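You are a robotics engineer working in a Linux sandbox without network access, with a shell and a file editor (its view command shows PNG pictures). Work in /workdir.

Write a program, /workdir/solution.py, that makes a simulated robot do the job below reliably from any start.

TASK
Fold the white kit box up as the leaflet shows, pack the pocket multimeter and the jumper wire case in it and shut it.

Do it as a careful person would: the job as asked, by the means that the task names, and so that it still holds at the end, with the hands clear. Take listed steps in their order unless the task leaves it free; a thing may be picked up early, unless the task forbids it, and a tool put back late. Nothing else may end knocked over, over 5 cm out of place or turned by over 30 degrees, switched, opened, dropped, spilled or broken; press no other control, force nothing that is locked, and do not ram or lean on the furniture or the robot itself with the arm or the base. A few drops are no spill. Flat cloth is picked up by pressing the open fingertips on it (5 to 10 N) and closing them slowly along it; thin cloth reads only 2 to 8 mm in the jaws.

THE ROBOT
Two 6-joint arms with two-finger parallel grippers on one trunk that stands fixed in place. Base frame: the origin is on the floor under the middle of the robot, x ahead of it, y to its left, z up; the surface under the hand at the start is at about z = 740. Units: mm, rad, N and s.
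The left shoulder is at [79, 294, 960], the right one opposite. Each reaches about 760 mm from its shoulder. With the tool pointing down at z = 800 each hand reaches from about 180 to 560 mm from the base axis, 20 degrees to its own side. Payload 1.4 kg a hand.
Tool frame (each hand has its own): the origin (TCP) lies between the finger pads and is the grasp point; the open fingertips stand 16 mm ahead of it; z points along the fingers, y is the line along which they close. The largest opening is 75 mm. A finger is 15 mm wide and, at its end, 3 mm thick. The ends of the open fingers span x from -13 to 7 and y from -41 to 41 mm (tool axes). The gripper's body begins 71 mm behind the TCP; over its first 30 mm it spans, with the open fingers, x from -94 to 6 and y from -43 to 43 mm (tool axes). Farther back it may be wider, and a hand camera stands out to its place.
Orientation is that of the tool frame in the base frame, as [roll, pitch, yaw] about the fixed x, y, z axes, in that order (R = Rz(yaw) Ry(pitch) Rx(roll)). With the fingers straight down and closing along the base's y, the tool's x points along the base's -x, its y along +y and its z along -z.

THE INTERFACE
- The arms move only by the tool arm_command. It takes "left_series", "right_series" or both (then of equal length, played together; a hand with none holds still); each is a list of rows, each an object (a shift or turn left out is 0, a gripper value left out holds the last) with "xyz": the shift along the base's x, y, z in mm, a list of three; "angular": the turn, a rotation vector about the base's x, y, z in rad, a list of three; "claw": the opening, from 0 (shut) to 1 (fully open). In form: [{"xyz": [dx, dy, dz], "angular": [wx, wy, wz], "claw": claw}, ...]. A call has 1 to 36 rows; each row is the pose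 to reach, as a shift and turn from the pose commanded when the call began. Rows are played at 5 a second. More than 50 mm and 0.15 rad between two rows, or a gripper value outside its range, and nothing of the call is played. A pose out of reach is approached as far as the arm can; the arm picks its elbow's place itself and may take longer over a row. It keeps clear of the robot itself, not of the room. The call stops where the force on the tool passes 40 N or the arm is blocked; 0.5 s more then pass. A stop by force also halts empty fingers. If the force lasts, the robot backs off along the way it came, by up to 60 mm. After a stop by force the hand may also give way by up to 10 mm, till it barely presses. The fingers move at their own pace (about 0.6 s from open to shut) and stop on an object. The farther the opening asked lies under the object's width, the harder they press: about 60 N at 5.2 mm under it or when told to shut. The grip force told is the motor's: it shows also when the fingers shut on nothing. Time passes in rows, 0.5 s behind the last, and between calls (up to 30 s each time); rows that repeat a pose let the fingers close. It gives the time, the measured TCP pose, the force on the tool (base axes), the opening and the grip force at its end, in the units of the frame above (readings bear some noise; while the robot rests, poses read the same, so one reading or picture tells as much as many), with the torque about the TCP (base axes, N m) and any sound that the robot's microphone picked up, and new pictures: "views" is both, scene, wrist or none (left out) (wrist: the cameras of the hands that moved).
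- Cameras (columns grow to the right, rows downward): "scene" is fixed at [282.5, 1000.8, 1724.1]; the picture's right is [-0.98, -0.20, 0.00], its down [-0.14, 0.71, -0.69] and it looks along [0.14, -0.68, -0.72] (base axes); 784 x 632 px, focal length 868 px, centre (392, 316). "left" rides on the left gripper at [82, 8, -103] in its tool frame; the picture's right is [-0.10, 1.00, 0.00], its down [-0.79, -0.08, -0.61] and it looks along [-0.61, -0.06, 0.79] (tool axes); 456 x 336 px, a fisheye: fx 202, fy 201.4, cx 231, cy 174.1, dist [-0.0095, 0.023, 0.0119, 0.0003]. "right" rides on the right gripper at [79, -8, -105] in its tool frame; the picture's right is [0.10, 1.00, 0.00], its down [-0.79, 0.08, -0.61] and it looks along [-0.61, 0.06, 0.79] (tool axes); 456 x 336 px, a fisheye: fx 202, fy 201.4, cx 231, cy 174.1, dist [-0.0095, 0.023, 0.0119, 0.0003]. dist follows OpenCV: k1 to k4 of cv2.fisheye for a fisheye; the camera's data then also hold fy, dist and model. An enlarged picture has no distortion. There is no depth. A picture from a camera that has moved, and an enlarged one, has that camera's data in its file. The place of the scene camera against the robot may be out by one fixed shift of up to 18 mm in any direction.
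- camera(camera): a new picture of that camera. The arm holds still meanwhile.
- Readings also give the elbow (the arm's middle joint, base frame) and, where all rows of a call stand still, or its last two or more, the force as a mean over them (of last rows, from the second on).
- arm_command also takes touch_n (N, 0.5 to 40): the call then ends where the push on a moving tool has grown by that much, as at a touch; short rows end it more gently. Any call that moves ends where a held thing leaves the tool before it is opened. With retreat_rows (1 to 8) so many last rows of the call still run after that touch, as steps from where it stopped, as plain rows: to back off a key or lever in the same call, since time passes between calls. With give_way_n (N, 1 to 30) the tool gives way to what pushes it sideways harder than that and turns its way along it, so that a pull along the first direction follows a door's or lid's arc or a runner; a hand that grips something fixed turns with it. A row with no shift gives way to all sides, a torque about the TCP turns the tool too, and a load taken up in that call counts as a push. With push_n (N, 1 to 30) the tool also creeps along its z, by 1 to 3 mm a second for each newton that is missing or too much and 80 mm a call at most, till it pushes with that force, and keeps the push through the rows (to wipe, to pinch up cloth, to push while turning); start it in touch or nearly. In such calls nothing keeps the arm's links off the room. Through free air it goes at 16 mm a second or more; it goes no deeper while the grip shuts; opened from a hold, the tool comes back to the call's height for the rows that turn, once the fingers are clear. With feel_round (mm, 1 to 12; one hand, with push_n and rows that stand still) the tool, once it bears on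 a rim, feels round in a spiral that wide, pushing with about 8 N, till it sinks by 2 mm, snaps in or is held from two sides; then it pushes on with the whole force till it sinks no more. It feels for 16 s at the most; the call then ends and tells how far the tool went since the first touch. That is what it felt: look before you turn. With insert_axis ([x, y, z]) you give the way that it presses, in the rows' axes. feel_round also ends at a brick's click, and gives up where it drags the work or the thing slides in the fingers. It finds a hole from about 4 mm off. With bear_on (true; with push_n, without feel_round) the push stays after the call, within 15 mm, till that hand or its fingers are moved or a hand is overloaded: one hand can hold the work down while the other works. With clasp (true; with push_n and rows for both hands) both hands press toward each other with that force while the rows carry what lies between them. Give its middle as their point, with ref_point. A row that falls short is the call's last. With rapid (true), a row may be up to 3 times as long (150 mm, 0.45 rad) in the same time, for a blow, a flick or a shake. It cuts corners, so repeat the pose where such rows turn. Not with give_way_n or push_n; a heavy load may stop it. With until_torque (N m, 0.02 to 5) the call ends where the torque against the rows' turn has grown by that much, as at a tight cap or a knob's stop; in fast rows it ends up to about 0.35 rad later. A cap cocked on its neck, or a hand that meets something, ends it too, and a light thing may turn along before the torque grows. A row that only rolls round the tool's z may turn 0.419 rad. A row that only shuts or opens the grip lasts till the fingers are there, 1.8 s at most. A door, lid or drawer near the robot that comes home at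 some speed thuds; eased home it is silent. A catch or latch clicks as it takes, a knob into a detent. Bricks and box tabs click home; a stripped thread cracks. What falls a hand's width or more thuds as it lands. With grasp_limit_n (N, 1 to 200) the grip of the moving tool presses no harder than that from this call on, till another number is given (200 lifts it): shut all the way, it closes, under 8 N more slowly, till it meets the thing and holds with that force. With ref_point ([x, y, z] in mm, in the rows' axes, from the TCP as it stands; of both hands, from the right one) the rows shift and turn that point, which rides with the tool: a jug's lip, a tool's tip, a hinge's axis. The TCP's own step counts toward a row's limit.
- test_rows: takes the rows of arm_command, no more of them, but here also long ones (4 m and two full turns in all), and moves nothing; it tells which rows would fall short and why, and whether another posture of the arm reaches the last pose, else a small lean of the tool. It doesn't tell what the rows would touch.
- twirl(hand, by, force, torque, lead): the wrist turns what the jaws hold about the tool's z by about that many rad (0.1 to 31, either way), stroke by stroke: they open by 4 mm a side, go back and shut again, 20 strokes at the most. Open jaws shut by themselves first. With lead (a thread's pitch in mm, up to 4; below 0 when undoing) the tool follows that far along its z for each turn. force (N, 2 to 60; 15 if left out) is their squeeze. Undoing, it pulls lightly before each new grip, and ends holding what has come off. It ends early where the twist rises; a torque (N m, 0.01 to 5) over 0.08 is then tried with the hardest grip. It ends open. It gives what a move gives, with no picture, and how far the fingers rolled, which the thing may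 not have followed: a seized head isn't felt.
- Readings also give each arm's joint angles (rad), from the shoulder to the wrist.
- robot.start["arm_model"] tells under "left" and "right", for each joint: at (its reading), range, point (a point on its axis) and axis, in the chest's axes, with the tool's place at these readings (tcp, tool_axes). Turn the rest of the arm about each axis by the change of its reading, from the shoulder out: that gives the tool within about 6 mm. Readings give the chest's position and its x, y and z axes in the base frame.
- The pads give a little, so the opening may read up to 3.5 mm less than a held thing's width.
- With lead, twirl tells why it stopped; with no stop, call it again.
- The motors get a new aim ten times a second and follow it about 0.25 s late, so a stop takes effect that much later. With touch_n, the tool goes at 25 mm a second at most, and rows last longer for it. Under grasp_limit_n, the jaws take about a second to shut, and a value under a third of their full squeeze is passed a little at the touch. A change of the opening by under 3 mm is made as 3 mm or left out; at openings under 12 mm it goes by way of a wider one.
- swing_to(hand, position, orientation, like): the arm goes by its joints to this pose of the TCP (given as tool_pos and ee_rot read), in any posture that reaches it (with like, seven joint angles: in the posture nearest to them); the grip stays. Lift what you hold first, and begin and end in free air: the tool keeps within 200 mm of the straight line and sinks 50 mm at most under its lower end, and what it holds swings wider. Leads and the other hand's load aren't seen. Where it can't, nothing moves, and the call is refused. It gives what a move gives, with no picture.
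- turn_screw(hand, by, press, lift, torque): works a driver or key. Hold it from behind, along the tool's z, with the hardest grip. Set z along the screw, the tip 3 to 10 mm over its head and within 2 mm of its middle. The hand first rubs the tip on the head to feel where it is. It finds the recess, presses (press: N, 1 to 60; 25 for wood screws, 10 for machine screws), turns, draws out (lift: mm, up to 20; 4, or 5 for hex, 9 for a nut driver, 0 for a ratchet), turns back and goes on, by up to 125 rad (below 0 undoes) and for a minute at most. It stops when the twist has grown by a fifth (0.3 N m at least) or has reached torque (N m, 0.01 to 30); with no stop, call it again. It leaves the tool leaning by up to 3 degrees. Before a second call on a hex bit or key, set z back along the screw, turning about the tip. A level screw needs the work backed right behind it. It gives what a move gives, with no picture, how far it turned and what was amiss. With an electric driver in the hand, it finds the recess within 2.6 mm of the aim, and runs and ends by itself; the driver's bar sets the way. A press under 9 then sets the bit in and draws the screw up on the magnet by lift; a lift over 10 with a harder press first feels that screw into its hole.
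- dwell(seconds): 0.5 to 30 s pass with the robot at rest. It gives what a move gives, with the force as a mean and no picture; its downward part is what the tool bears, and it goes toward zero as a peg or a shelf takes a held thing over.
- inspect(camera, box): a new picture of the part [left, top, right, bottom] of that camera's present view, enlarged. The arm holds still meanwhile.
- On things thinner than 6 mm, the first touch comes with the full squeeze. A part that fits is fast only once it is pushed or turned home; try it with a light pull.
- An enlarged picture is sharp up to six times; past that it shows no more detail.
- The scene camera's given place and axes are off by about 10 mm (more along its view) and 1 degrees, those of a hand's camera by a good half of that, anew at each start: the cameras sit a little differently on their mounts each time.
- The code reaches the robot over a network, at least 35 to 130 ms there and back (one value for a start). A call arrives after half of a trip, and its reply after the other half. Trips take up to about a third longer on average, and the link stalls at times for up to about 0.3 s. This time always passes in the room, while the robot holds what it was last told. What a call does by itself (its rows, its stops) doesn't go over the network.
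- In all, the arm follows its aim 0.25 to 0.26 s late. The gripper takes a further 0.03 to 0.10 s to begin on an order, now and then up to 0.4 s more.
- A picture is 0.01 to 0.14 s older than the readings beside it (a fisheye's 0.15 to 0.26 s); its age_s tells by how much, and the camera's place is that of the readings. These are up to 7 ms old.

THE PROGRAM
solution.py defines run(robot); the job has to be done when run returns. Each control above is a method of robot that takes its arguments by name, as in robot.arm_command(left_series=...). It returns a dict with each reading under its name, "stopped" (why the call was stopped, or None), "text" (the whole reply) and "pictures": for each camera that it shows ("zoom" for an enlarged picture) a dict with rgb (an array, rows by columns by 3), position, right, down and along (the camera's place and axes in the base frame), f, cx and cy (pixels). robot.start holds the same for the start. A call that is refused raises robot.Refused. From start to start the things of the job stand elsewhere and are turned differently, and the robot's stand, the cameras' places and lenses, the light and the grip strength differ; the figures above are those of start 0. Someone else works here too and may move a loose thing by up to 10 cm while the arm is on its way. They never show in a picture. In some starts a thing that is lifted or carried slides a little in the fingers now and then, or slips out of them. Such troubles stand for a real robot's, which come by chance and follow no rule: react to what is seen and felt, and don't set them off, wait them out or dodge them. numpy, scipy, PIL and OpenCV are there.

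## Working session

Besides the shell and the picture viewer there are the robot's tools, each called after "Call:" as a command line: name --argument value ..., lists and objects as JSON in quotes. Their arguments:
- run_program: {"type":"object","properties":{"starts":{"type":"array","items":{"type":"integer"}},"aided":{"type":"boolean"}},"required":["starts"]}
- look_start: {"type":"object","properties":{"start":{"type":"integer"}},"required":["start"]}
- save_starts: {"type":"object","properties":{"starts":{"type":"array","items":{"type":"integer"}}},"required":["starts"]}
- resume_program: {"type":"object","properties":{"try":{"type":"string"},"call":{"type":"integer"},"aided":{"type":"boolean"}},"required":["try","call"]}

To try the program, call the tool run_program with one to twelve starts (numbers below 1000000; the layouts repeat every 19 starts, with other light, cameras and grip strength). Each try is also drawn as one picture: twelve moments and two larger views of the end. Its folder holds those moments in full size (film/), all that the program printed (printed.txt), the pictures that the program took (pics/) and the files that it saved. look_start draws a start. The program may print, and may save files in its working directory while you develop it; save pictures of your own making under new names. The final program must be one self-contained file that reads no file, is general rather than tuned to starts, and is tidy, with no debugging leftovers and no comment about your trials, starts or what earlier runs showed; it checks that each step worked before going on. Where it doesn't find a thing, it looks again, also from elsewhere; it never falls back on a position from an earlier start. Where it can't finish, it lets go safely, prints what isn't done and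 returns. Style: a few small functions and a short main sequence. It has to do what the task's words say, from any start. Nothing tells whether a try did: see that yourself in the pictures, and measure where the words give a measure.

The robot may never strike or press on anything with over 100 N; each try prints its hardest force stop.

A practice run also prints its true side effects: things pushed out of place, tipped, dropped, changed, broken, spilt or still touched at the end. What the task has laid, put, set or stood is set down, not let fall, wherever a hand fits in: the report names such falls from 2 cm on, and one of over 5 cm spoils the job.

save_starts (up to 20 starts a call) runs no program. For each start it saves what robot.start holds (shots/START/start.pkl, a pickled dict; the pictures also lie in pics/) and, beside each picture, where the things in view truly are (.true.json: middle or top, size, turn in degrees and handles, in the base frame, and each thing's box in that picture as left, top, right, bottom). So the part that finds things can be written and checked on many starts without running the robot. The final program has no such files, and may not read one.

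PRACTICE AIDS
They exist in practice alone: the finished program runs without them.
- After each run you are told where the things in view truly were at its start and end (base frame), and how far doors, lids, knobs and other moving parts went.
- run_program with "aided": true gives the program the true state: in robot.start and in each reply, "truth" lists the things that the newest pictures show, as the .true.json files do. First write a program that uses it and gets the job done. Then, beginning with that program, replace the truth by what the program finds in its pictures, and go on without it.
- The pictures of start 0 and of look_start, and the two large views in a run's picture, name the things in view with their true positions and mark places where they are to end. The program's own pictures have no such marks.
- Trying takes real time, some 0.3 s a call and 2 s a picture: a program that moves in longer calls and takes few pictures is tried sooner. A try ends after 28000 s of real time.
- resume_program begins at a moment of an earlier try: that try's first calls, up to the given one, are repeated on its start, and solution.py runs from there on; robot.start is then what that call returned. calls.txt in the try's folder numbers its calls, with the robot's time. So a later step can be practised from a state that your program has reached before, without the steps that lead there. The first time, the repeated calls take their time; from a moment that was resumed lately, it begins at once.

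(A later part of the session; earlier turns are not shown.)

View /workdir/runs/003_start15/pics/001_zoom.png

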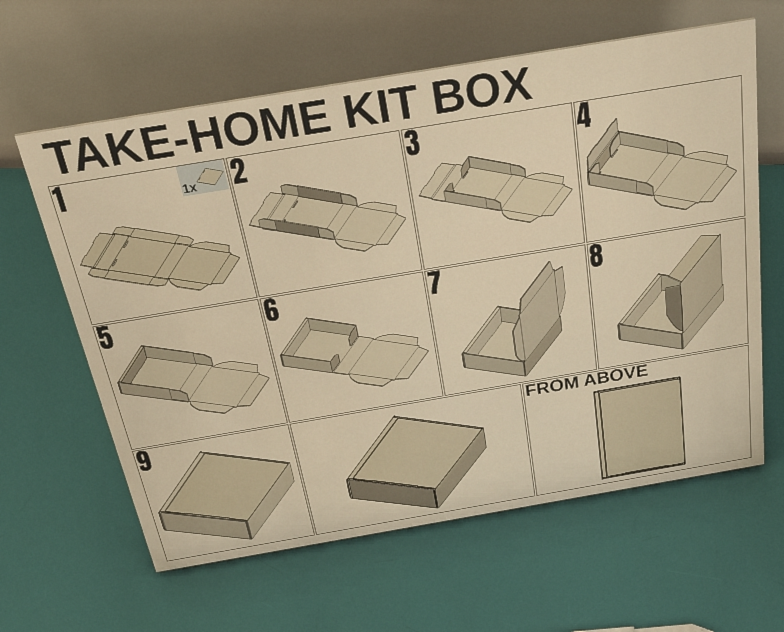

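View /workdir/runs/003_start15/film.png

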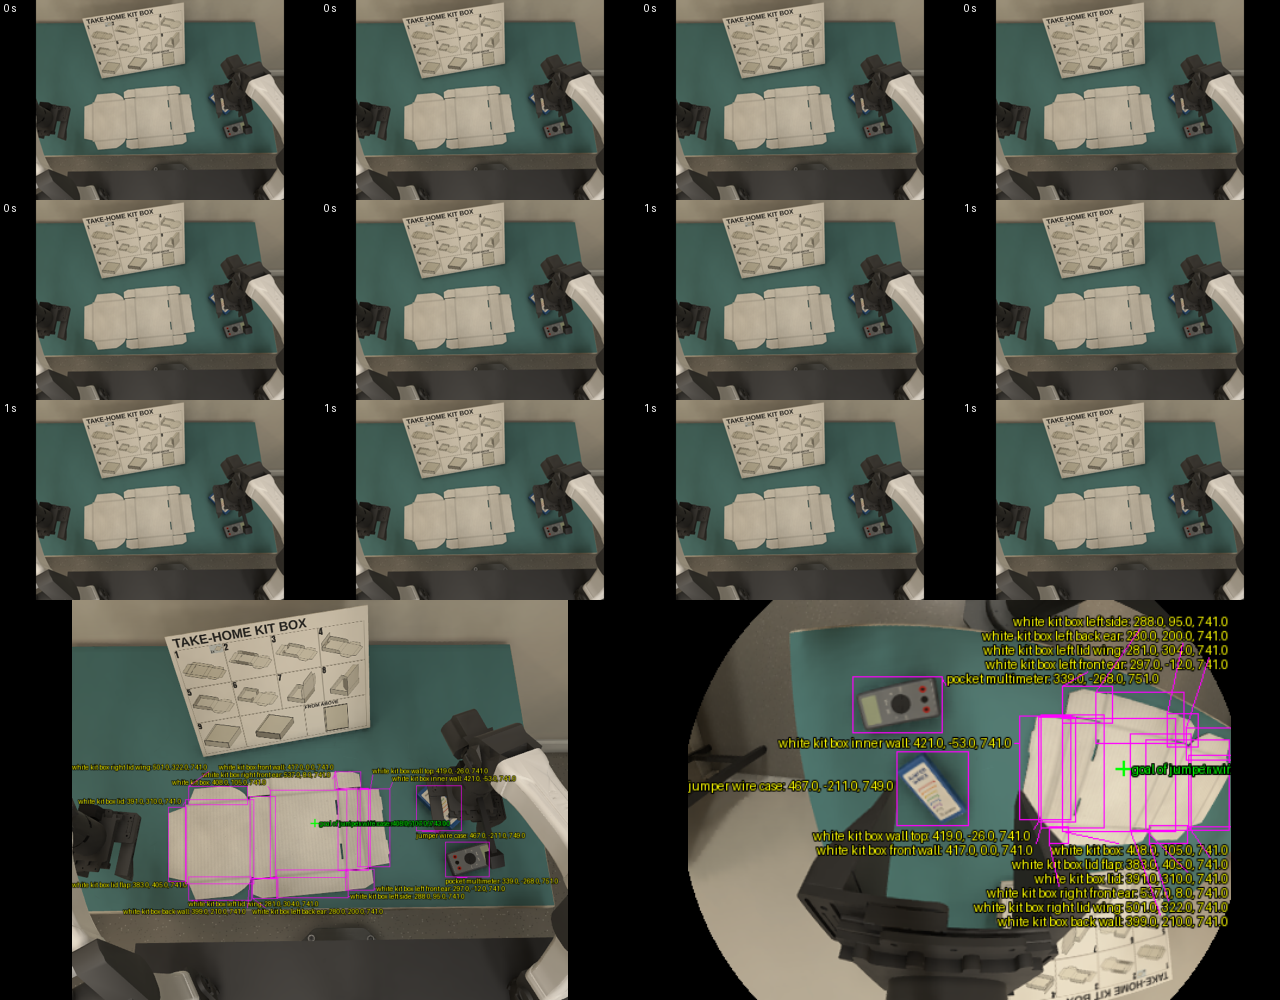

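View /workdir/runs/003_start15/pics/003_zoom.png

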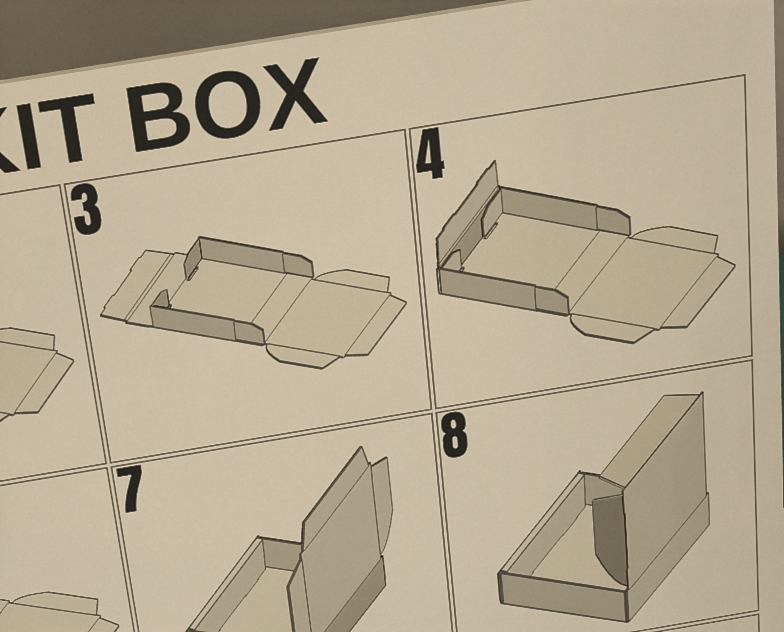

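View /workdir/runs/003_start15/pics/005_zoom.png

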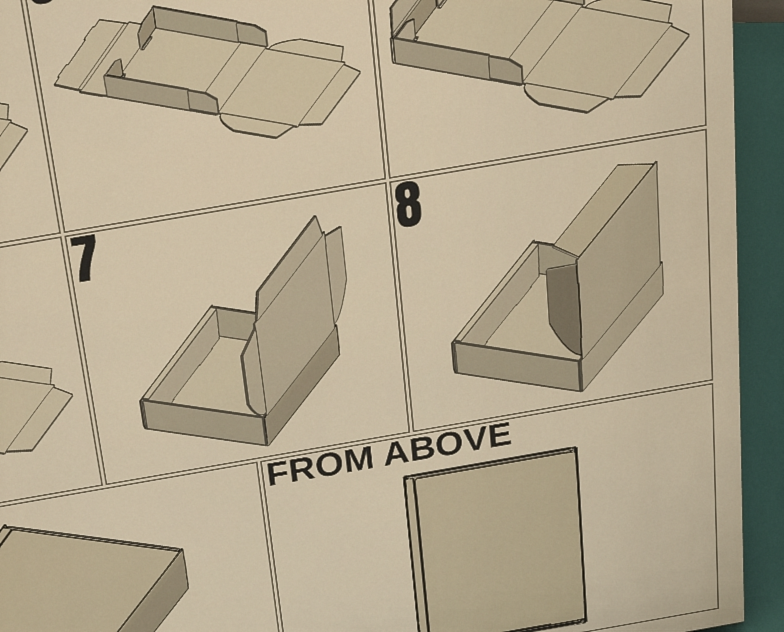

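View /workdir/runs/003_start15/pics/007_zoom.png

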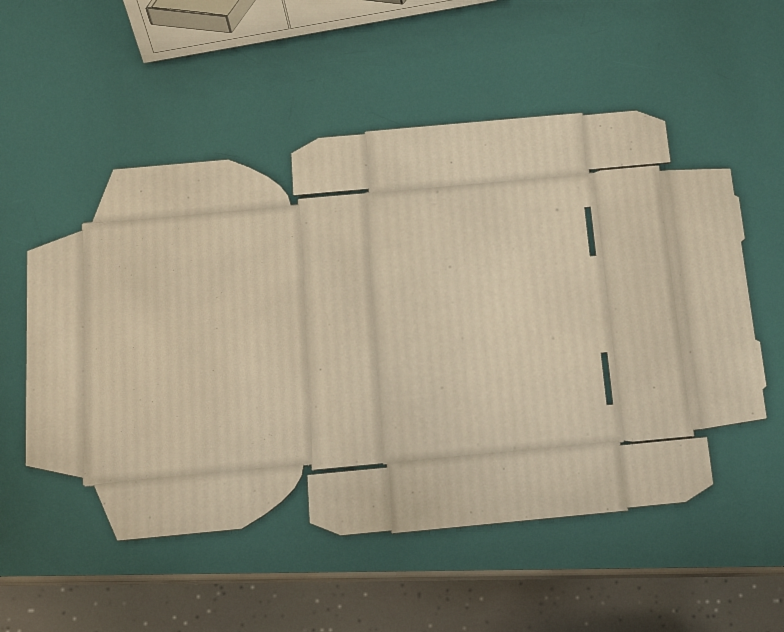

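View /workdir/runs/003_start15/pics/008_zoom.png

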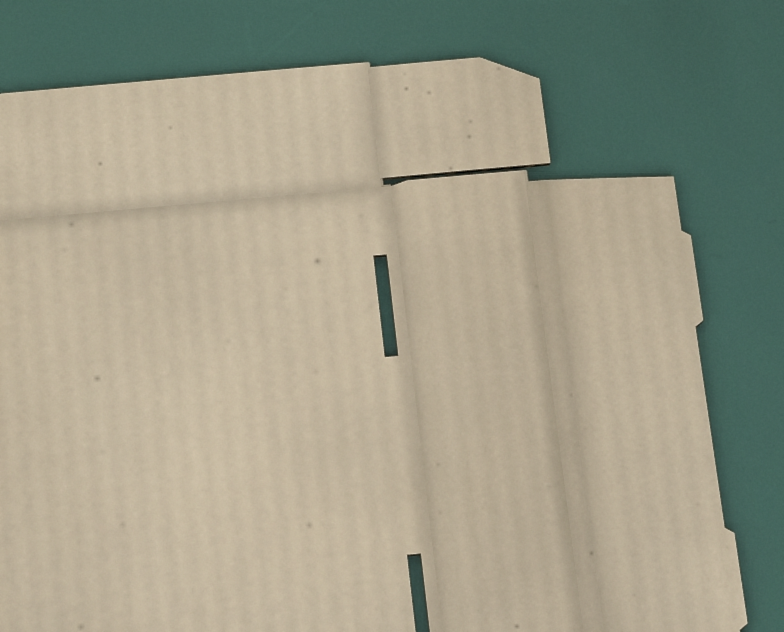

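```bash
cd /workdir; cat > geo.py <<'EOF'
import json, numpy as np, cv2, pickle
from collections import defaultdict
acc=defaultdict(list)
for s in range(19):
    d={}
    for c in ['scene','left','right']:
        for t in json.load(open(f'shots/{s}/pics/000_{c}.true.json'))['things']: d[t['name']]=t
    b=d['white kit box']; c=np.array(b['centre'][:2])
    # refine yaw
    far=[k for k in ['white kit box lid','white kit box lid flap','white kit box back wall'] if k in d]
    v=np.array(d[far[0]]['centre'][:2])-c if far else None
    yaw=np.arctan2(v[1],v[0])-np.pi/2
    R=np.array([[np.cos(yaw),np.sin(yaw)],[-np.sin(yaw),np.cos(yaw)]])
    for k,t in d.items():
        if 'pivot' in t:
            acc[k].append(np.r_[R@(np.array(t['centre'][:2])-c),R@(np.array(t['pivot'][:2])-c),R@np.array(t['axis'][:2]), R@(np.array(t['handles'][0][:2])-c) if 'handles' in t else [0,0]])
    st=pickle.load(open(f'shots/{s}/start.pkl','rb'))
    print(s,np.round(np.degrees(yaw),1),st['left_tool_pos'],st['left_ee_rot'],st['right_tool_pos'],st['right_ee_rot'],st['chest position'],st['pictures']['scene']['position'],st['pictures']['scene']['f'],st['pictures']['scene']['rgb'].shape, st['pictures']['left']['f'], st['arm_model']['left']['point'][0],st['arm_model']['right']['point'][0])
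np.set_printoptions(suppress=True,precision=1,linewidth=200)
for k,v in acc.items(): print(k,len(v),np.mean(v,0),np.std(v,0).max())
EOF
python3 geo.py
cat > rect.py <<'EOF'
import json, numpy as np, cv2
c=json.load(open('runs/003_start15/pics/007_zoom.json')); im=cv2.imread('runs/003_start15/pics/007_zoom.png')
S=3
yaw=np.radians(4.7);C=np.array([408,105])
us=np.arange(-170,170,1/S); vs=np.arange(-210,350,1/S)
V,U=np.meshgrid(vs,us)
P=np.stack([C[0]+U*np.cos(yaw)-V*np.sin(yaw),C[1]+U*np.sin(yaw)+V*np.cos(yaw),0*U+743],-1)-c['position']
z=P@c['along'];x=P@c['right']/z*c['f']+c['cx'];y=P@c['down']/z*c['f']+c['cy']
o=cv2.remap(im,x.astype('f4'),y.astype('f4'),cv2.INTER_CUBIC)
cv2.imwrite('rect.png',o)
m=(o[...,2].astype(int)>o[...,1]-5)&(o[...,2]>120)
cs,_=cv2.findContours(m.astype('u1'),cv2.RETR_LIST,cv2.CHAIN_APPROX_NONE)
for k in cs:
    pass
k=max(cs,key=cv2.contourArea)
for p in cv2.approxPolyDP(k,2.0,True)[:,0]: print(round(us[p[1]],1),round(vs[p[0]],1))
EOF
python3 rect.py | paste - - - - - - 
```

```text
0 22.3 [347.2, 187.0, 951.4] [-3.14, -0.005, -3.14] [318.2, -100.1, 951.4] [3.136, 0.0, 3.141] [-0.1, 0.0, 960.1] [ 282.5 1000.8 1724.1] 868.2 (632, 784, 3) 202.0 [60.0, 300.0, -40.9] [60.0, -300.0, -40.9]
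1 -2.2 [322.8, 87.6, 953.1] [-3.14, 0.005, 3.14] [304.1, -251.1, 1026.4] [3.138, -0.002, 3.14] [0.0, -0.0, 960.2] [ 188.5 -156.3 1711.7] 762.6 (632, 784, 3) 202.0 [60.0, 300.0, -40.9] [60.0, -300.0, -40.9]
2 2.2 [296.0, 153.2, 990.9] [3.131, -0.005, 3.138] [311.2, -121.0, 994.9] [3.142, 0.002, -3.14] [-0.0, -0.1, 959.9] [ 228.7  719.5 1504.1] 793.2 (632, 784, 3) 202.0 [60.0, 300.0, -40.9] [60.0, -300.0, -40.9]
3 -14.6 [337.3, 317.3, 951.0] [3.138, -0.003, 3.137] [297.6, -404.8, 985.0] [-3.129, 0.002, 3.138] [-0.0, 0.1, 960.0] [  70.1 1184.4 1623.8] 868.2 (632, 784, 3) 202.0 [60.0, 300.0, -40.9] [60.0, -300.0, -40.9]
4 21.8 [339.2, 509.1, 952.0] [3.129, 0.003, 3.142] [250.2, -471.2, 1016.8] [-3.129, -0.002, 3.138] [-0.2, 0.0, 960.0] [ 187.  -114.1 1828.7] 574.0 (632, 784, 3) 202.0 [60.0, 300.0, -40.9] [60.0, -300.0, -40.9]
5 2.5 [267.1, 59.9, 1003.0] [3.138, 0.004, 3.142] [309.9, -244.4, 987.9] [3.134, 0.002, 3.14] [0.2, 0.1, 960.0] [ 297.6  671.8 1431.3] 681.3 (632, 784, 3) 202.0 [60.0, 300.0, -40.9] [60.0, -300.0, -40.9]
6 7.0 [337.3, 207.7, 951.9] [3.14, 0.004, 3.142] [283.0, -433.0, 1005.4] [-3.128, 0.003, 3.142] [-0.1, -0.0, 960.0] [  78.2  839.4 1407.3] 641.5 (632, 784, 3) 202.0 [60.0, 300.0, -40.9] [60.0, -300.0, -40.9]
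7 8.4 [332.2, 212.7, 991.0] [3.133, -0.012, 3.141] [341.3, -506.5, 952.3] [-3.129, 0.003, 3.138] [-0.1, 0.1, 960.2] [ 132.8  857.8 1238.2] 682.9 (632, 784, 3) 202.0 [60.0, 300.0, -40.9] [60.0, -300.0, -40.9]
8 -31.1 [348.2, 185.7, 951.6] [-3.136, -0.002, -3.142] [265.5, -460.6, 1002.9] [-3.128, 0.003, 3.138] [0.2, -0.1, 960.0] [ -84.7 -450.9 1718. ] 868.2 (632, 784, 3) 202.0 [60.0, 300.0, -40.9] [60.0, -300.0, -40.9]
9 -27.9 [293.1, 409.8, 972.6] [3.133, -0.005, -3.141] [355.4, -285.8, 951.4] [3.138, -0.003, 3.14] [0.0, -0.1, 960.0] [ -176.9 -1238.8  1746. ] 868.2 (632, 784, 3) 202.0 [60.0, 300.0, -40.9] [60.0, -300.0, -40.9]
10 11.0 [267.9, 55.1, 952.0] [3.142, 0.003, 3.139] [322.5, -229.6, 951.5] [3.136, 0.007, 3.138] [-0.0, 0.2, 959.9] [ 159.8  -64.7 1694.5] 731.2 (632, 784, 3) 202.0 [60.0, 300.0, -40.9] [60.0, -300.0, -40.9]
11 11.5 [306.3, 134.9, 982.6] [3.14, 0.004, -3.142] [249.5, -477.1, 1000.2] [-3.133, 0.004, 3.14] [-0.0, -0.1, 959.9] [  89.  -503.1 1657.7] 648.0 (632, 784, 3) 202.0 [60.0, 300.0, -40.9] [60.0, -300.0, -40.9]
12 -17.0 [272.4, 23.3, 981.9] [-3.14, 0.005, 3.14] [295.1, -261.6, 972.7] [3.137, 0.0, -3.142] [-0.1, -0.1, 959.9] [ 178.1  665.6 1407.3] 751.7 (632, 784, 3) 202.0 [60.0, 300.0, -40.9] [60.0, -300.0, -40.9]
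13 -29.8 [270.8, 36.3, 952.4] [-3.131, 0.002, 3.14] [223.7, -499.1, 1007.1] [-3.129, -0.002, 3.14] [0.1, 0.1, 960.1] [ 223.6 -591.7 1651.3] 807.4 (632, 784, 3) 202.0 [60.0, 300.0, -40.9] [60.0, -300.0, -40.9]
14 22.3 [321.0, 229.9, 992.4] [-3.136, 0.003, 3.142] [282.0, -436.0, 949.5] [-3.131, -0.004, 3.14] [0.0, 0.3, 960.0] [ 145.3  906.2 1136.3] 731.0 (632, 784, 3) 202.0 [60.0, 300.0, -40.9] [60.0, -300.0, -40.9]
15 4.7 [273.2, 445.9, 993.1] [3.128, 0.002, -3.14] [354.5, -175.1, 951.3] [3.134, 0.002, 3.14] [0.0, 0.1, 960.0] [ 133.6   88.3 1777.1] 721.7 (632, 784, 3) 202.0 [60.0, 300.0, -40.9] [60.0, -300.0, -40.9]
16 7.0 [273.5, 0.4, 952.1] [-3.14, 0.005, 3.138] [303.0, -252.7, 951.5] [3.138, 0.0, 3.138] [0.1, -0.1, 960.1] [ 251.6  530.8 1552.3] 671.1 (632, 784, 3) 202.0 [60.0, 300.0, -40.9] [60.0, -300.0, -40.9]
17 9.0 [320.5, 94.1, 951.8] [-3.136, 0.0, 3.141] [258.9, -467.4, 983.1] [-3.129, 0.0, -3.141] [0.1, 0.1, 960.0] [ -68.5   -6.1 2121.1] 868.2 (632, 784, 3) 202.0 [60.0, 300.0, -40.9] [60.0, -300.0, -40.9]
18 28.2 [379.7, 442.8, 950.3] [3.126, 0.011, -3.141] [314.0, -238.9, 1010.2] [3.138, -0.002, 3.14] [0.1, 0.0, 960.1] [  26.8  199.4 2062.7] 868.2 (632, 784, 3) 202.0 [60.0, 300.0, -40.9] [60.0, -300.0, -40.9]
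white kit box back wall 19 [ -0.  105.4   0.   81.8   1.   -0.    0.    0. ] 0.3963296386385652
white kit box left front ear 15 [-120.2 -107.4 -120.7  -78.2   -1.     0.  -110.5 -130.2] 0.5330753086105597
white kit box right side 17 [120.    0.1  96.6   0.   -0.   -1.    0.    0. ] 0.4857973365732603
white kit box right back ear 17 [119.8 104.7 120.7  78.2   1.   -0.  115.6 124.7] 0.6023131399530531
white kit box left side 18 [-120.2    0.1  -96.6    0.     0.     1.     0.     0. ] 0.46452133484936425
white kit box inner wall 17 [  -0.1 -158.3   -0.1 -135.3   -1.     0.    -0.1 -173.5] 0.5926434434683576
white kit box left back ear 18 [-119.9  104.8 -120.8   78.2    1.    -0.  -110.5  124.8] 0.4916670686213424
white kit box front wall 18 [  -0.1 -105.4    0.   -81.5   -1.     0.     0.     0. ] 0.4931174764298481
white kit box wall top 18 [  -0.1 -132.1   -0.1 -128.5   -1.     0.     0.     0. ] 0.6096757821809415
white kit box lid 19 [  0.  205.3  -0.1 128.8   1.   -0.    0.    0. ] 0.39591284914736347
white kit box right front ear 16 [ 120.  -107.4  120.7  -78.2   -1.     0.   115.6 -130. ] 0.5187862245159799
white kit box right lid wing 8 [110.1 208.4  91.8 205.6  -0.   -1.  123.1 219.2] 0.47646238522103507
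white kit box left lid wing 17 [-110.2  208.5  -91.9  205.4    0.     1.  -123.1  219. ] 0.42579757945230007
white kit box lid flap 5 [ -0.3 300.7  -0.2 281.7   1.   -0.    0.1 312.6] 0.4891362222127871
-109.3 -166.7	-91.0 -166.3	-88.0 -169.3	-59.7 -169.0	-57.3 -168.3	-55.3 -165.7
14.3 -164.7	18.3 -168.0	47.3 -167.3	50.0 -164.3	69.0 -164.0	71.0 -146.0
72.0 -114.0	76.3 -113.0	76.3 -71.7	74.7 -67.0	75.3 -63.0	78.0 -63.7
78.7 -122.0	109.0 -121.7	112.7 -116.3	119.3 -102.3	119.0 -63.7	121.0 -62.0
121.3 -53.0	120.3 90.7	120.0 93.7	118.0 95.7	118.0 128.3	109.0 146.7
107.0 148.3	77.0 148.0	76.7 94.7	74.7 94.0	73.7 94.7	73.0 99.3
73.0 144.3	68.7 145.3	68.7 149.7	69.7 150.7	76.7 152.0	84.0 157.0
91.0 164.7	100.0 178.7	107.0 193.0	106.7 274.7	105.7 276.0	68.3 290.3
68.0 296.7	67.0 297.7	62.3 298.0	51.3 334.3	49.7 336.0	-99.7 334.7
-110.7 297.3	-112.0 296.0	-116.0 296.0	-117.0 295.0	-117.0 289.0	-154.7 273.3
-154.0 190.7	-147.0 177.0	-138.3 163.7	-130.0 154.7	-121.7 149.7	-115.7 148.7
-115.3 143.3	-119.3 142.7	-118.7 95.0	-120.0 92.0	-122.3 92.7	-123.0 146.0
-153.7 145.7	-164.0 125.7	-163.3 93.0	-164.0 91.3	-165.3 91.3	-164.0 -66.0
-162.0 -66.3	-161.7 -105.7	-151.0 -125.0	-120.3 -124.3	-120.7 -65.7	-118.3 -65.7
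-117.3 -68.7	-118.7 -74.3	-118.3 -115.7	-114.0 -116.3	-110.7 -166.0	
```

View /workdir/rect.png

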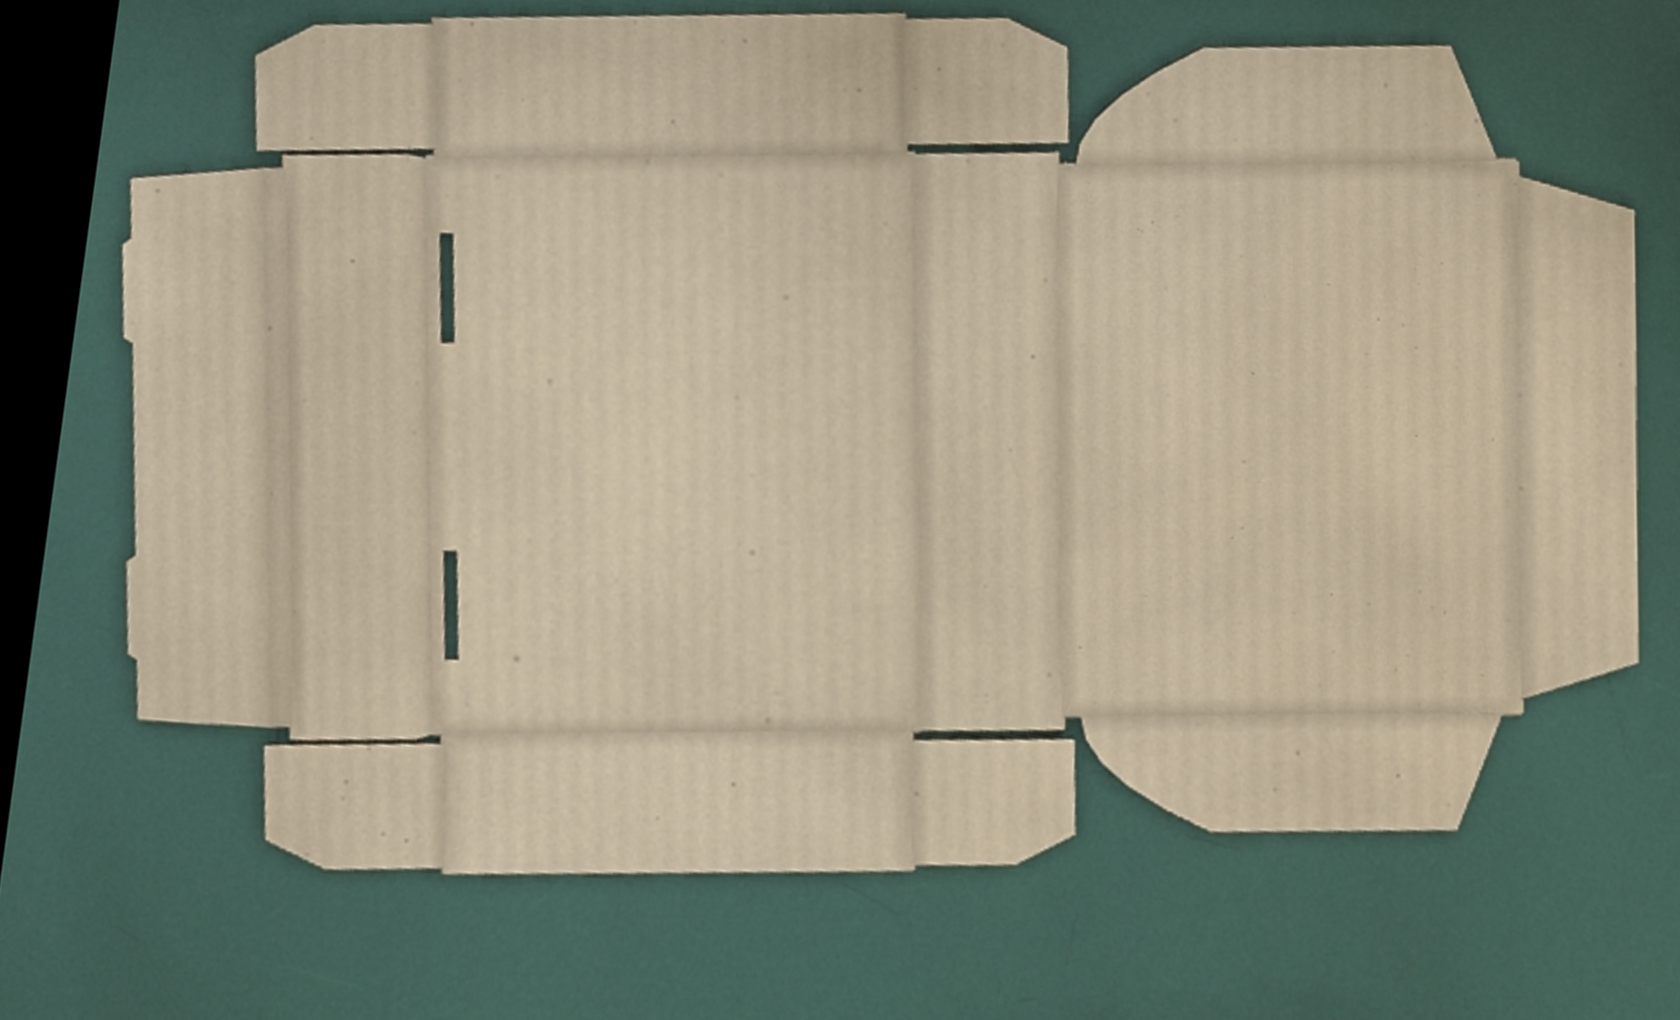

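```bash
cd /workdir; which gcc g++ cc clang; python3 -V; python3 -c "import matplotlib" ; python3 -c "import numba"; cat > solution.py <<'EOF'
import numpy as np, os, sys
from scipy.spatial.transform import Rotation as Rot
def proj(c,p):
    d=np.array(p)-c['position']; z=d@c['along']
    return np.array([d@c['right']/z*c['f']+c['cx'],d@c['down']/z*c['f']+c['cy']])
def run(robot):
    print(os.getcwd(), os.listdir('.'))
    st=robot.start
    cam=st['pictures']['scene']
    def zoom(r):
        p=proj(cam,np.array(r['left_tool_pos'])+[0,0,70])
        robot.inspect(camera='scene',box=[int(p[0]-160),max(0,int(p[1]-130)),int(p[0]+160),max(0,int(p[1]-130))+260])
    r=robot.arm_command(left_series=[{'xyz':[5*i,10*i,-10*i]} for i in range(1,9)],views='wrist')
    print(r['text']); zoom(r)
    r=robot.arm_command(left_series=[{'angular':[0,0,0.131*i]} for i in range(1,13)],views='wrist')
    print(r['text']); zoom(r)
    r=robot.arm_command(left_series=[{'claw':0}]*4,views='wrist')
    print(r['text']); zoom(r)
    r=robot.inspect(camera='left',box=[150,120,310,240])
    r=robot.arm_command(left_series=[{'angular':[0,0,-0.131*i]} for i in range(1,25)],views='wrist')
    print(r['text']); zoom(r)
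    r=robot.arm_command(left_series=[{'claw':1}]*4,views='wrist')
    print(r['text']); zoom(r)
    r=robot.inspect(camera='left',box=[130,110,330,260])
    print(robot.test_rows(left_series=[{'xyz':[500,0,0]}])['text'])
EOF
```

```text
Python 3.13.15which: no gcc in (/usr/local/sbin:/usr/local/bin:/usr/sbin:/usr/bin:/sbin:/bin)
which: no g++ in (/usr/local/sbin:/usr/local/bin:/usr/sbin:/usr/bin:/sbin:/bin)
which: no cc in (/usr/local/sbin:/usr/local/bin:/usr/sbin:/usr/bin:/sbin:/bin)
which: no clang in (/usr/local/sbin:/usr/local/bin:/usr/sbin:/usr/bin:/sbin:/bin)
Traceback (most recent call last):
  File "<string>", line 1, in <module>
    import matplotlib
ModuleNotFoundError: No module named 'matplotlib'
Traceback (most recent call last):
  File "<string>", line 1, in <module>
    import numba
ModuleNotFoundError: No module named 'numba'
```

Call:
run_program --starts '[14]'

```text
start 14: the program ran to its end; ended at 16 s after 13 calls; force stops 0; side effects: none; picture: runs/004_start14/film.png
truly, at the start (base frame, mm): white kit box middle [322.0, 163.0, 741.0], turned 22.0 degrees; pocket multimeter middle [340.0, -173.0, 751.0], turned 18.0 degrees; white kit box inside top [322.0, 165.0, 743.0], turned 22.0 degrees; jumper wire case middle [517.0, -74.0, 749.0], turned -178.0 degrees; white kit box back wall middle [282.0, 261.0, 741.0], turned to -0.0 degrees (shut 90.0, open 0.0); white kit box right back ear middle [393.0, 306.0, 741.0], turned to 0.0 degrees (shut 90.0, open 0.0); white kit box right side middle [433.0, 209.0, 741.0], turned to 0.0 degrees (shut 90.0, open 0.0); white kit box lid middle [244.0, 353.0, 741.0], turned to 0.0 degrees (shut 90.0, open 0.0); white kit box left back ear middle [172.0, 214.0, 741.0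], turned to 0.0 degrees (shut 90.0, open 0.0); white kit box left side middle [211.0, 117.0, 741.0], turned to 0.0 degrees (shut 90.0, open 0.0); white kit box right lid wing middle [344.0, 398.0, 741.0], turned to 0.0 degrees (shut 90.0, open 0.0); white kit box front wall middle [363.0, 66.0, 741.0], turned to -0.0 degrees (shut 90.0, open 0.0); white kit box right front ear middle [474.0, 110.0, 741.0], turned to -0.0 degrees (shut 90.0, open 0.0); white kit box left lid wing middle [141.0, 314.0, 741.0], turned to 0.0 degrees (shut 90.0, open 0.0); white kit box wall top middle [373.0, 41.0, 741.0], turned to -0.0 degrees (shut 90.0, open 0.0); leaflet middle [614.0, 230.0, 873.0], turned -97.0 degrees
truly, at the end (base frame, mm): white kit box middle [322.0, 163.0, 741.0], turned 22.0 degrees; pocket multimeter middle [340.0, -173.0, 751.0], turned 18.0 degrees; white kit box inside top [322.0, 165.0, 743.0], turned 22.0 degrees; jumper wire case middle [517.0, -74.0, 749.0], turned -178.0 degrees; white kit box right back ear middle [393.0, 306.0, 741.0], turned to 0.0 degrees (shut 90.0, open 0.0); white kit box right lid wing middle [344.0, 398.0, 741.0], turned to 0.0 degrees (shut 90.0, open 0.0); white kit box back wall middle [282.0, 261.0, 741.0], turned to -0.0 degrees (shut 90.0, open 0.0); white kit box lid middle [244.0, 353.0, 741.0], turned to 0.0 degrees (shut 90.0, open 0.0); white kit box right side middle [433.0, 209.0, 741.0], turned to 0.0 degrees (shut 90.0, open 0.0); white kit box lid flap middle [207.0, 441.0, 741.0], turned to 0.0 degrees (shut 90.0, open 0.0); white kit box left back ear middle [172.0, 214.0, 741.0], turned to 0.0 degrees (shut 90.0, open 0.0); leaflet middle [614.0, 230.0, 873.0], turned -97.0 degrees; white kit box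 left lid wing middle [141.0, 314.0, 741.0], turned to 0.0 degrees (shut 90.0, open 0.0); white kit box right front ear middle [474.0, 110.0, 741.0], turned to -0.0 degrees (shut 90.0, open 0.0); white kit box left side middle [211.0, 117.0, 741.0], turned to 0.0 degrees (shut 90.0, open 0.0); white kit box front wall middle [363.0, 66.0, 741.0], turned to -0.0 degrees (shut 90.0, open 0.0)
truly, parts that move: white kit box back wall turns from 90 (shut) to 0 (open) degrees: -0 at the start, -0 to -0 on the way, -0 at the end; white kit box right back ear turns from 90 (shut) to 0 (open) degrees: 0 at the start, 0 to 0 on the way, 0 at the end; white kit box right side turns from 90 (shut) to 0 (open) degrees: 0 at the start, 0 to 0 on the way, 0 at the end; white kit box lid turns from 90 (shut) to 0 (open) degrees: 0 at the start, 0 to 0 on the way, 0 at the end; white kit box left back ear turns from 90 (shut) to 0 (open) degrees: 0 at the start, 0 to 0 on the way, 0 at the end; white kit box left side turns from 90 (shut) to 0 (open) degrees: 0 at the start, 0 to 0 on the way, 0 at the end; white kit box right lid wing turns from 90 (shut) to 0 (open) degrees: 0 at the start, 0 to 0 on the way, 0 at the end; white kit box front wall turns from 90 (shut) to 0 (open) degrees: -0 at the start, -0 to -0 on the way, -0 at the end
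[0.67, 0.24, -0.01]
left_moment: [-0.01, 0.0, 0.0]
left_gripper_width: 0.0
left_gripper_force: 36.1
left_joint angles: [-0.178, 0.157, 0.0, 1.929, 1.049, 1.569, 1.391]
left_elbow: [120.2, 311.1, 1221.1]
right_tool_pos: [282.1, -436.0, 949.5]
right_ee_rot: [-3.131, -0.004, 3.14]
right_contact_force: [0.6, 0.5, -0.4]
right_mean force: [0.08, -0.21, 0.08]
right_moment: [0.01, -0.01, 0.02]
right_gripper_width: 75.0
right_gripper_force: 0.1
right_joint angles: [-0.468, 0.108, 0.0, 1.834, 1.199, 1.581, -0.466]
right_elbow: [103.0, -322.1, 1222.0]
left joints allow a turn about the tool's z of: [3.665, -0.524]
chest position: [0.0, 0.3, 960.0]
chest axes: [[1.0, 0.0, 0.0], [0.0, 1.0, 0.0], [0.0, 0.0, 1.0]]
time_s: 13.2
left_tool_pos: [360.7, 310.6, 911.4]
left_ee_rot: [-3.135, 0.002, 1.573]
left_contact_force: [3.0, 0.0, 0.5]
left_moment: [-0.01, 0.0, 0.0]
left_gripper_width: 0.0
left_gripper_force: 36.4
left_joint angles: [0.11, 0.159, 0.0, 1.929, 1.063, 1.569, -1.461]
left_elbow: [120.9, 293.0, 1220.9]
right_tool_pos: [282.1, -436.0, 949.5]
right_ee_rot: [-3.131, -0.004, 3.14]
right_contact_force: [-0.2, 0.1, 0.8]
right_moment: [-0.03, -0.01, -0.03]
right_gripper_width: 75.0
right_gripper_force: 0.1
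right_joint angles: [-0.466, 0.108, 0.0, 1.834, 1.199, 1.581, -0.466]
right_elbow: [103.0, -322.1, 1222.0]
left joints allow a turn about the tool's z of: [0.524, -3.665]
chest position: [0.0, 0.3, 960.0]
chest axes: [[1.0, 0.0, 0.0], [0.0, 1.0, 0.0], [0.0, 0.0, 1.0]]
time_s: 15.2
left_tool_pos: [361.1, 310.3, 911.2]
left_ee_rot: [-3.135, 0.002, 1.571]
left_contact_force: [0.0, 0.3, 0.5]
left_mean force: [-0.1, 0.13, -0.07]
left_moment: [-0.01, -0.02, 0.02]
left_gripper_width: 74.7
left_gripper_force: 0.1
left_joint angles: [0.11, 0.159, 0.0, 1.929, 1.061, 1.569, -1.461]
left_elbow: [120.9, 293.0, 1220.9]
right_tool_pos: [282.1, -436.0, 949.5]
right_ee_rot: [-3.131, -0.004, 3.14]
right_contact_force: [0.2, -0.1, -0.6]
right_mean force: [-0.01, 0.08, -0.17]
right_moment: [0.02, 0.02, 0.01]
right_gripper_width: 75.0
right_gripper_force: 0.0
right_joint angles: [-0.468, 0.108, 0.0, 1.834, 1.199, 1.581, -0.466]
right_elbow: [103.0, -322.1, 1222.0]
left joints allow a turn about the tool's z of: [0.524, -3.665]
chest position: [0.0, 0.3, 960.0]
chest axes: [[1.0, 0.0, 0.0], [0.0, 1.0, 0.0], [0.0, 0.0, 1.0]]
left hand would fall short: row 1 (row 1: joint 4 at its end (1 is at the shoulder); short by 312.0 mm and 0.0 rad; no clear posture reaches the last pose from here)
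```

```bash
cd /workdir; head -30 runs/004_start14/printed.txt; cat runs/004_start14/calls.txt; ls runs/004_start14/pics/*.png; cat > mont.py <<'EOF'
import sys
from PIL import Image, ImageDraw
def mont(files,out,cols=3,w=600):
    ims=[Image.open(f).convert('RGB') for f in files]
    h=max(int(i.height*w/i.width) for i in ims)
    W=Image.new('RGB',(w*cols,h*((len(ims)+cols-1)//cols)))
    for k,(i,f) in enumerate(zip(ims,files)):
        j=i.resize((w,int(i.height*w/i.width)),Image.LANCZOS)
        ImageDraw.Draw(j).text((3,3),f.split('/')[-1],fill=(255,255,0))
        W.paste(j,(k%cols*w,k//cols*h))
    W.save(out)
if __name__=='__main__':
    mont(sys.argv[3:],'m.png',int(sys.argv[1]),int(sys.argv[2]))
EOF
python3 mont.py 3 640 runs/004_start14/pics/0*zoom.png
```

```text
/workdir/runs/004_start14 ['.link', 'solution.py', 'printed.txt', 'pics']
time_s: 2.2
left_tool_pos: [360.5, 310.8, 912.4]
left_ee_rot: [3.142, 0.005, -3.141]
left_contact_force: [-2.3, -1.0, -0.6]
left_moment: [0.03, 0.02, 0.04]
left_gripper_width: 75.0
left_gripper_force: 0.1
left_joint angles: [-0.031, 0.3, 0.0, 1.747, 1.089, 1.571, -0.031]
left_elbow: [158.0, 303.0, 1211.9]
right_tool_pos: [282.1, -436.0, 949.5]
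right_ee_rot: [-3.131, -0.004, 3.14]
right_contact_force: [0.7, 1.0, 0.3]
right_moment: [-0.03, -0.02, 0.02]
right_gripper_width: 75.0
right_gripper_force: 0.0
right_joint angles: [-0.468, 0.108, 0.0, 1.834, 1.199, 1.581, -0.466]
right_elbow: [103.0, -322.1, 1222.0]
left joints allow a turn about the tool's z of: [2.094, -2.094]
chest position: [0.0, 0.3, 960.0]
chest axes: [[1.0, 0.0, 0.0], [0.0, 1.0, 0.0], [0.0, 0.0, 1.0]]
time_s: 5.4
left_tool_pos: [361.1, 309.3, 912.3]
left_ee_rot: [-3.136, 0.0, -1.575]
left_contact_force: [1.3, -0.6, 0.5]
left_moment: [0.0, 0.04, -0.05]
left_gripper_width: 75.0
left_gripper_force: 0.2
left_joint angles: [-0.176, 0.159, 0.0, 1.927, 1.051, 1.571, 1.393]
left_elbow: [121.0, 311.0, 1221.0]
1 2.2 s arm_command
2 2.3 s inspect
3 5.4 s arm_command
4 5.5 s inspect
5 7.3 s arm_command
6 7.5 s inspect
7 7.6 s inspect
8 13.2 s arm_command
9 13.3 s inspect
10 15.2 s arm_command
11 15.5 s inspect
12 15.6 s inspect
13 15.8 s test_rows
runs/004_start14/pics/000_left.png
runs/004_start14/pics/000_right.png
runs/004_start14/pics/000_scene.png
runs/004_start14/pics/001_left.png
runs/004_start14/pics/002_zoom.png
runs/004_start14/pics/003_left.png
runs/004_start14/pics/005_zoom.png
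runs/004_start14/pics/006_left.png
runs/004_start14/pics/007_zoom.png
runs/004_start14/pics/008_zoom.png
runs/004_start14/pics/009_left.png
runs/004_start14/pics/011_zoom.png
runs/004_start14/pics/012_left.png
runs/004_start14/pics/013_zoom.png
runs/004_start14/pics/014_zoom.png
```

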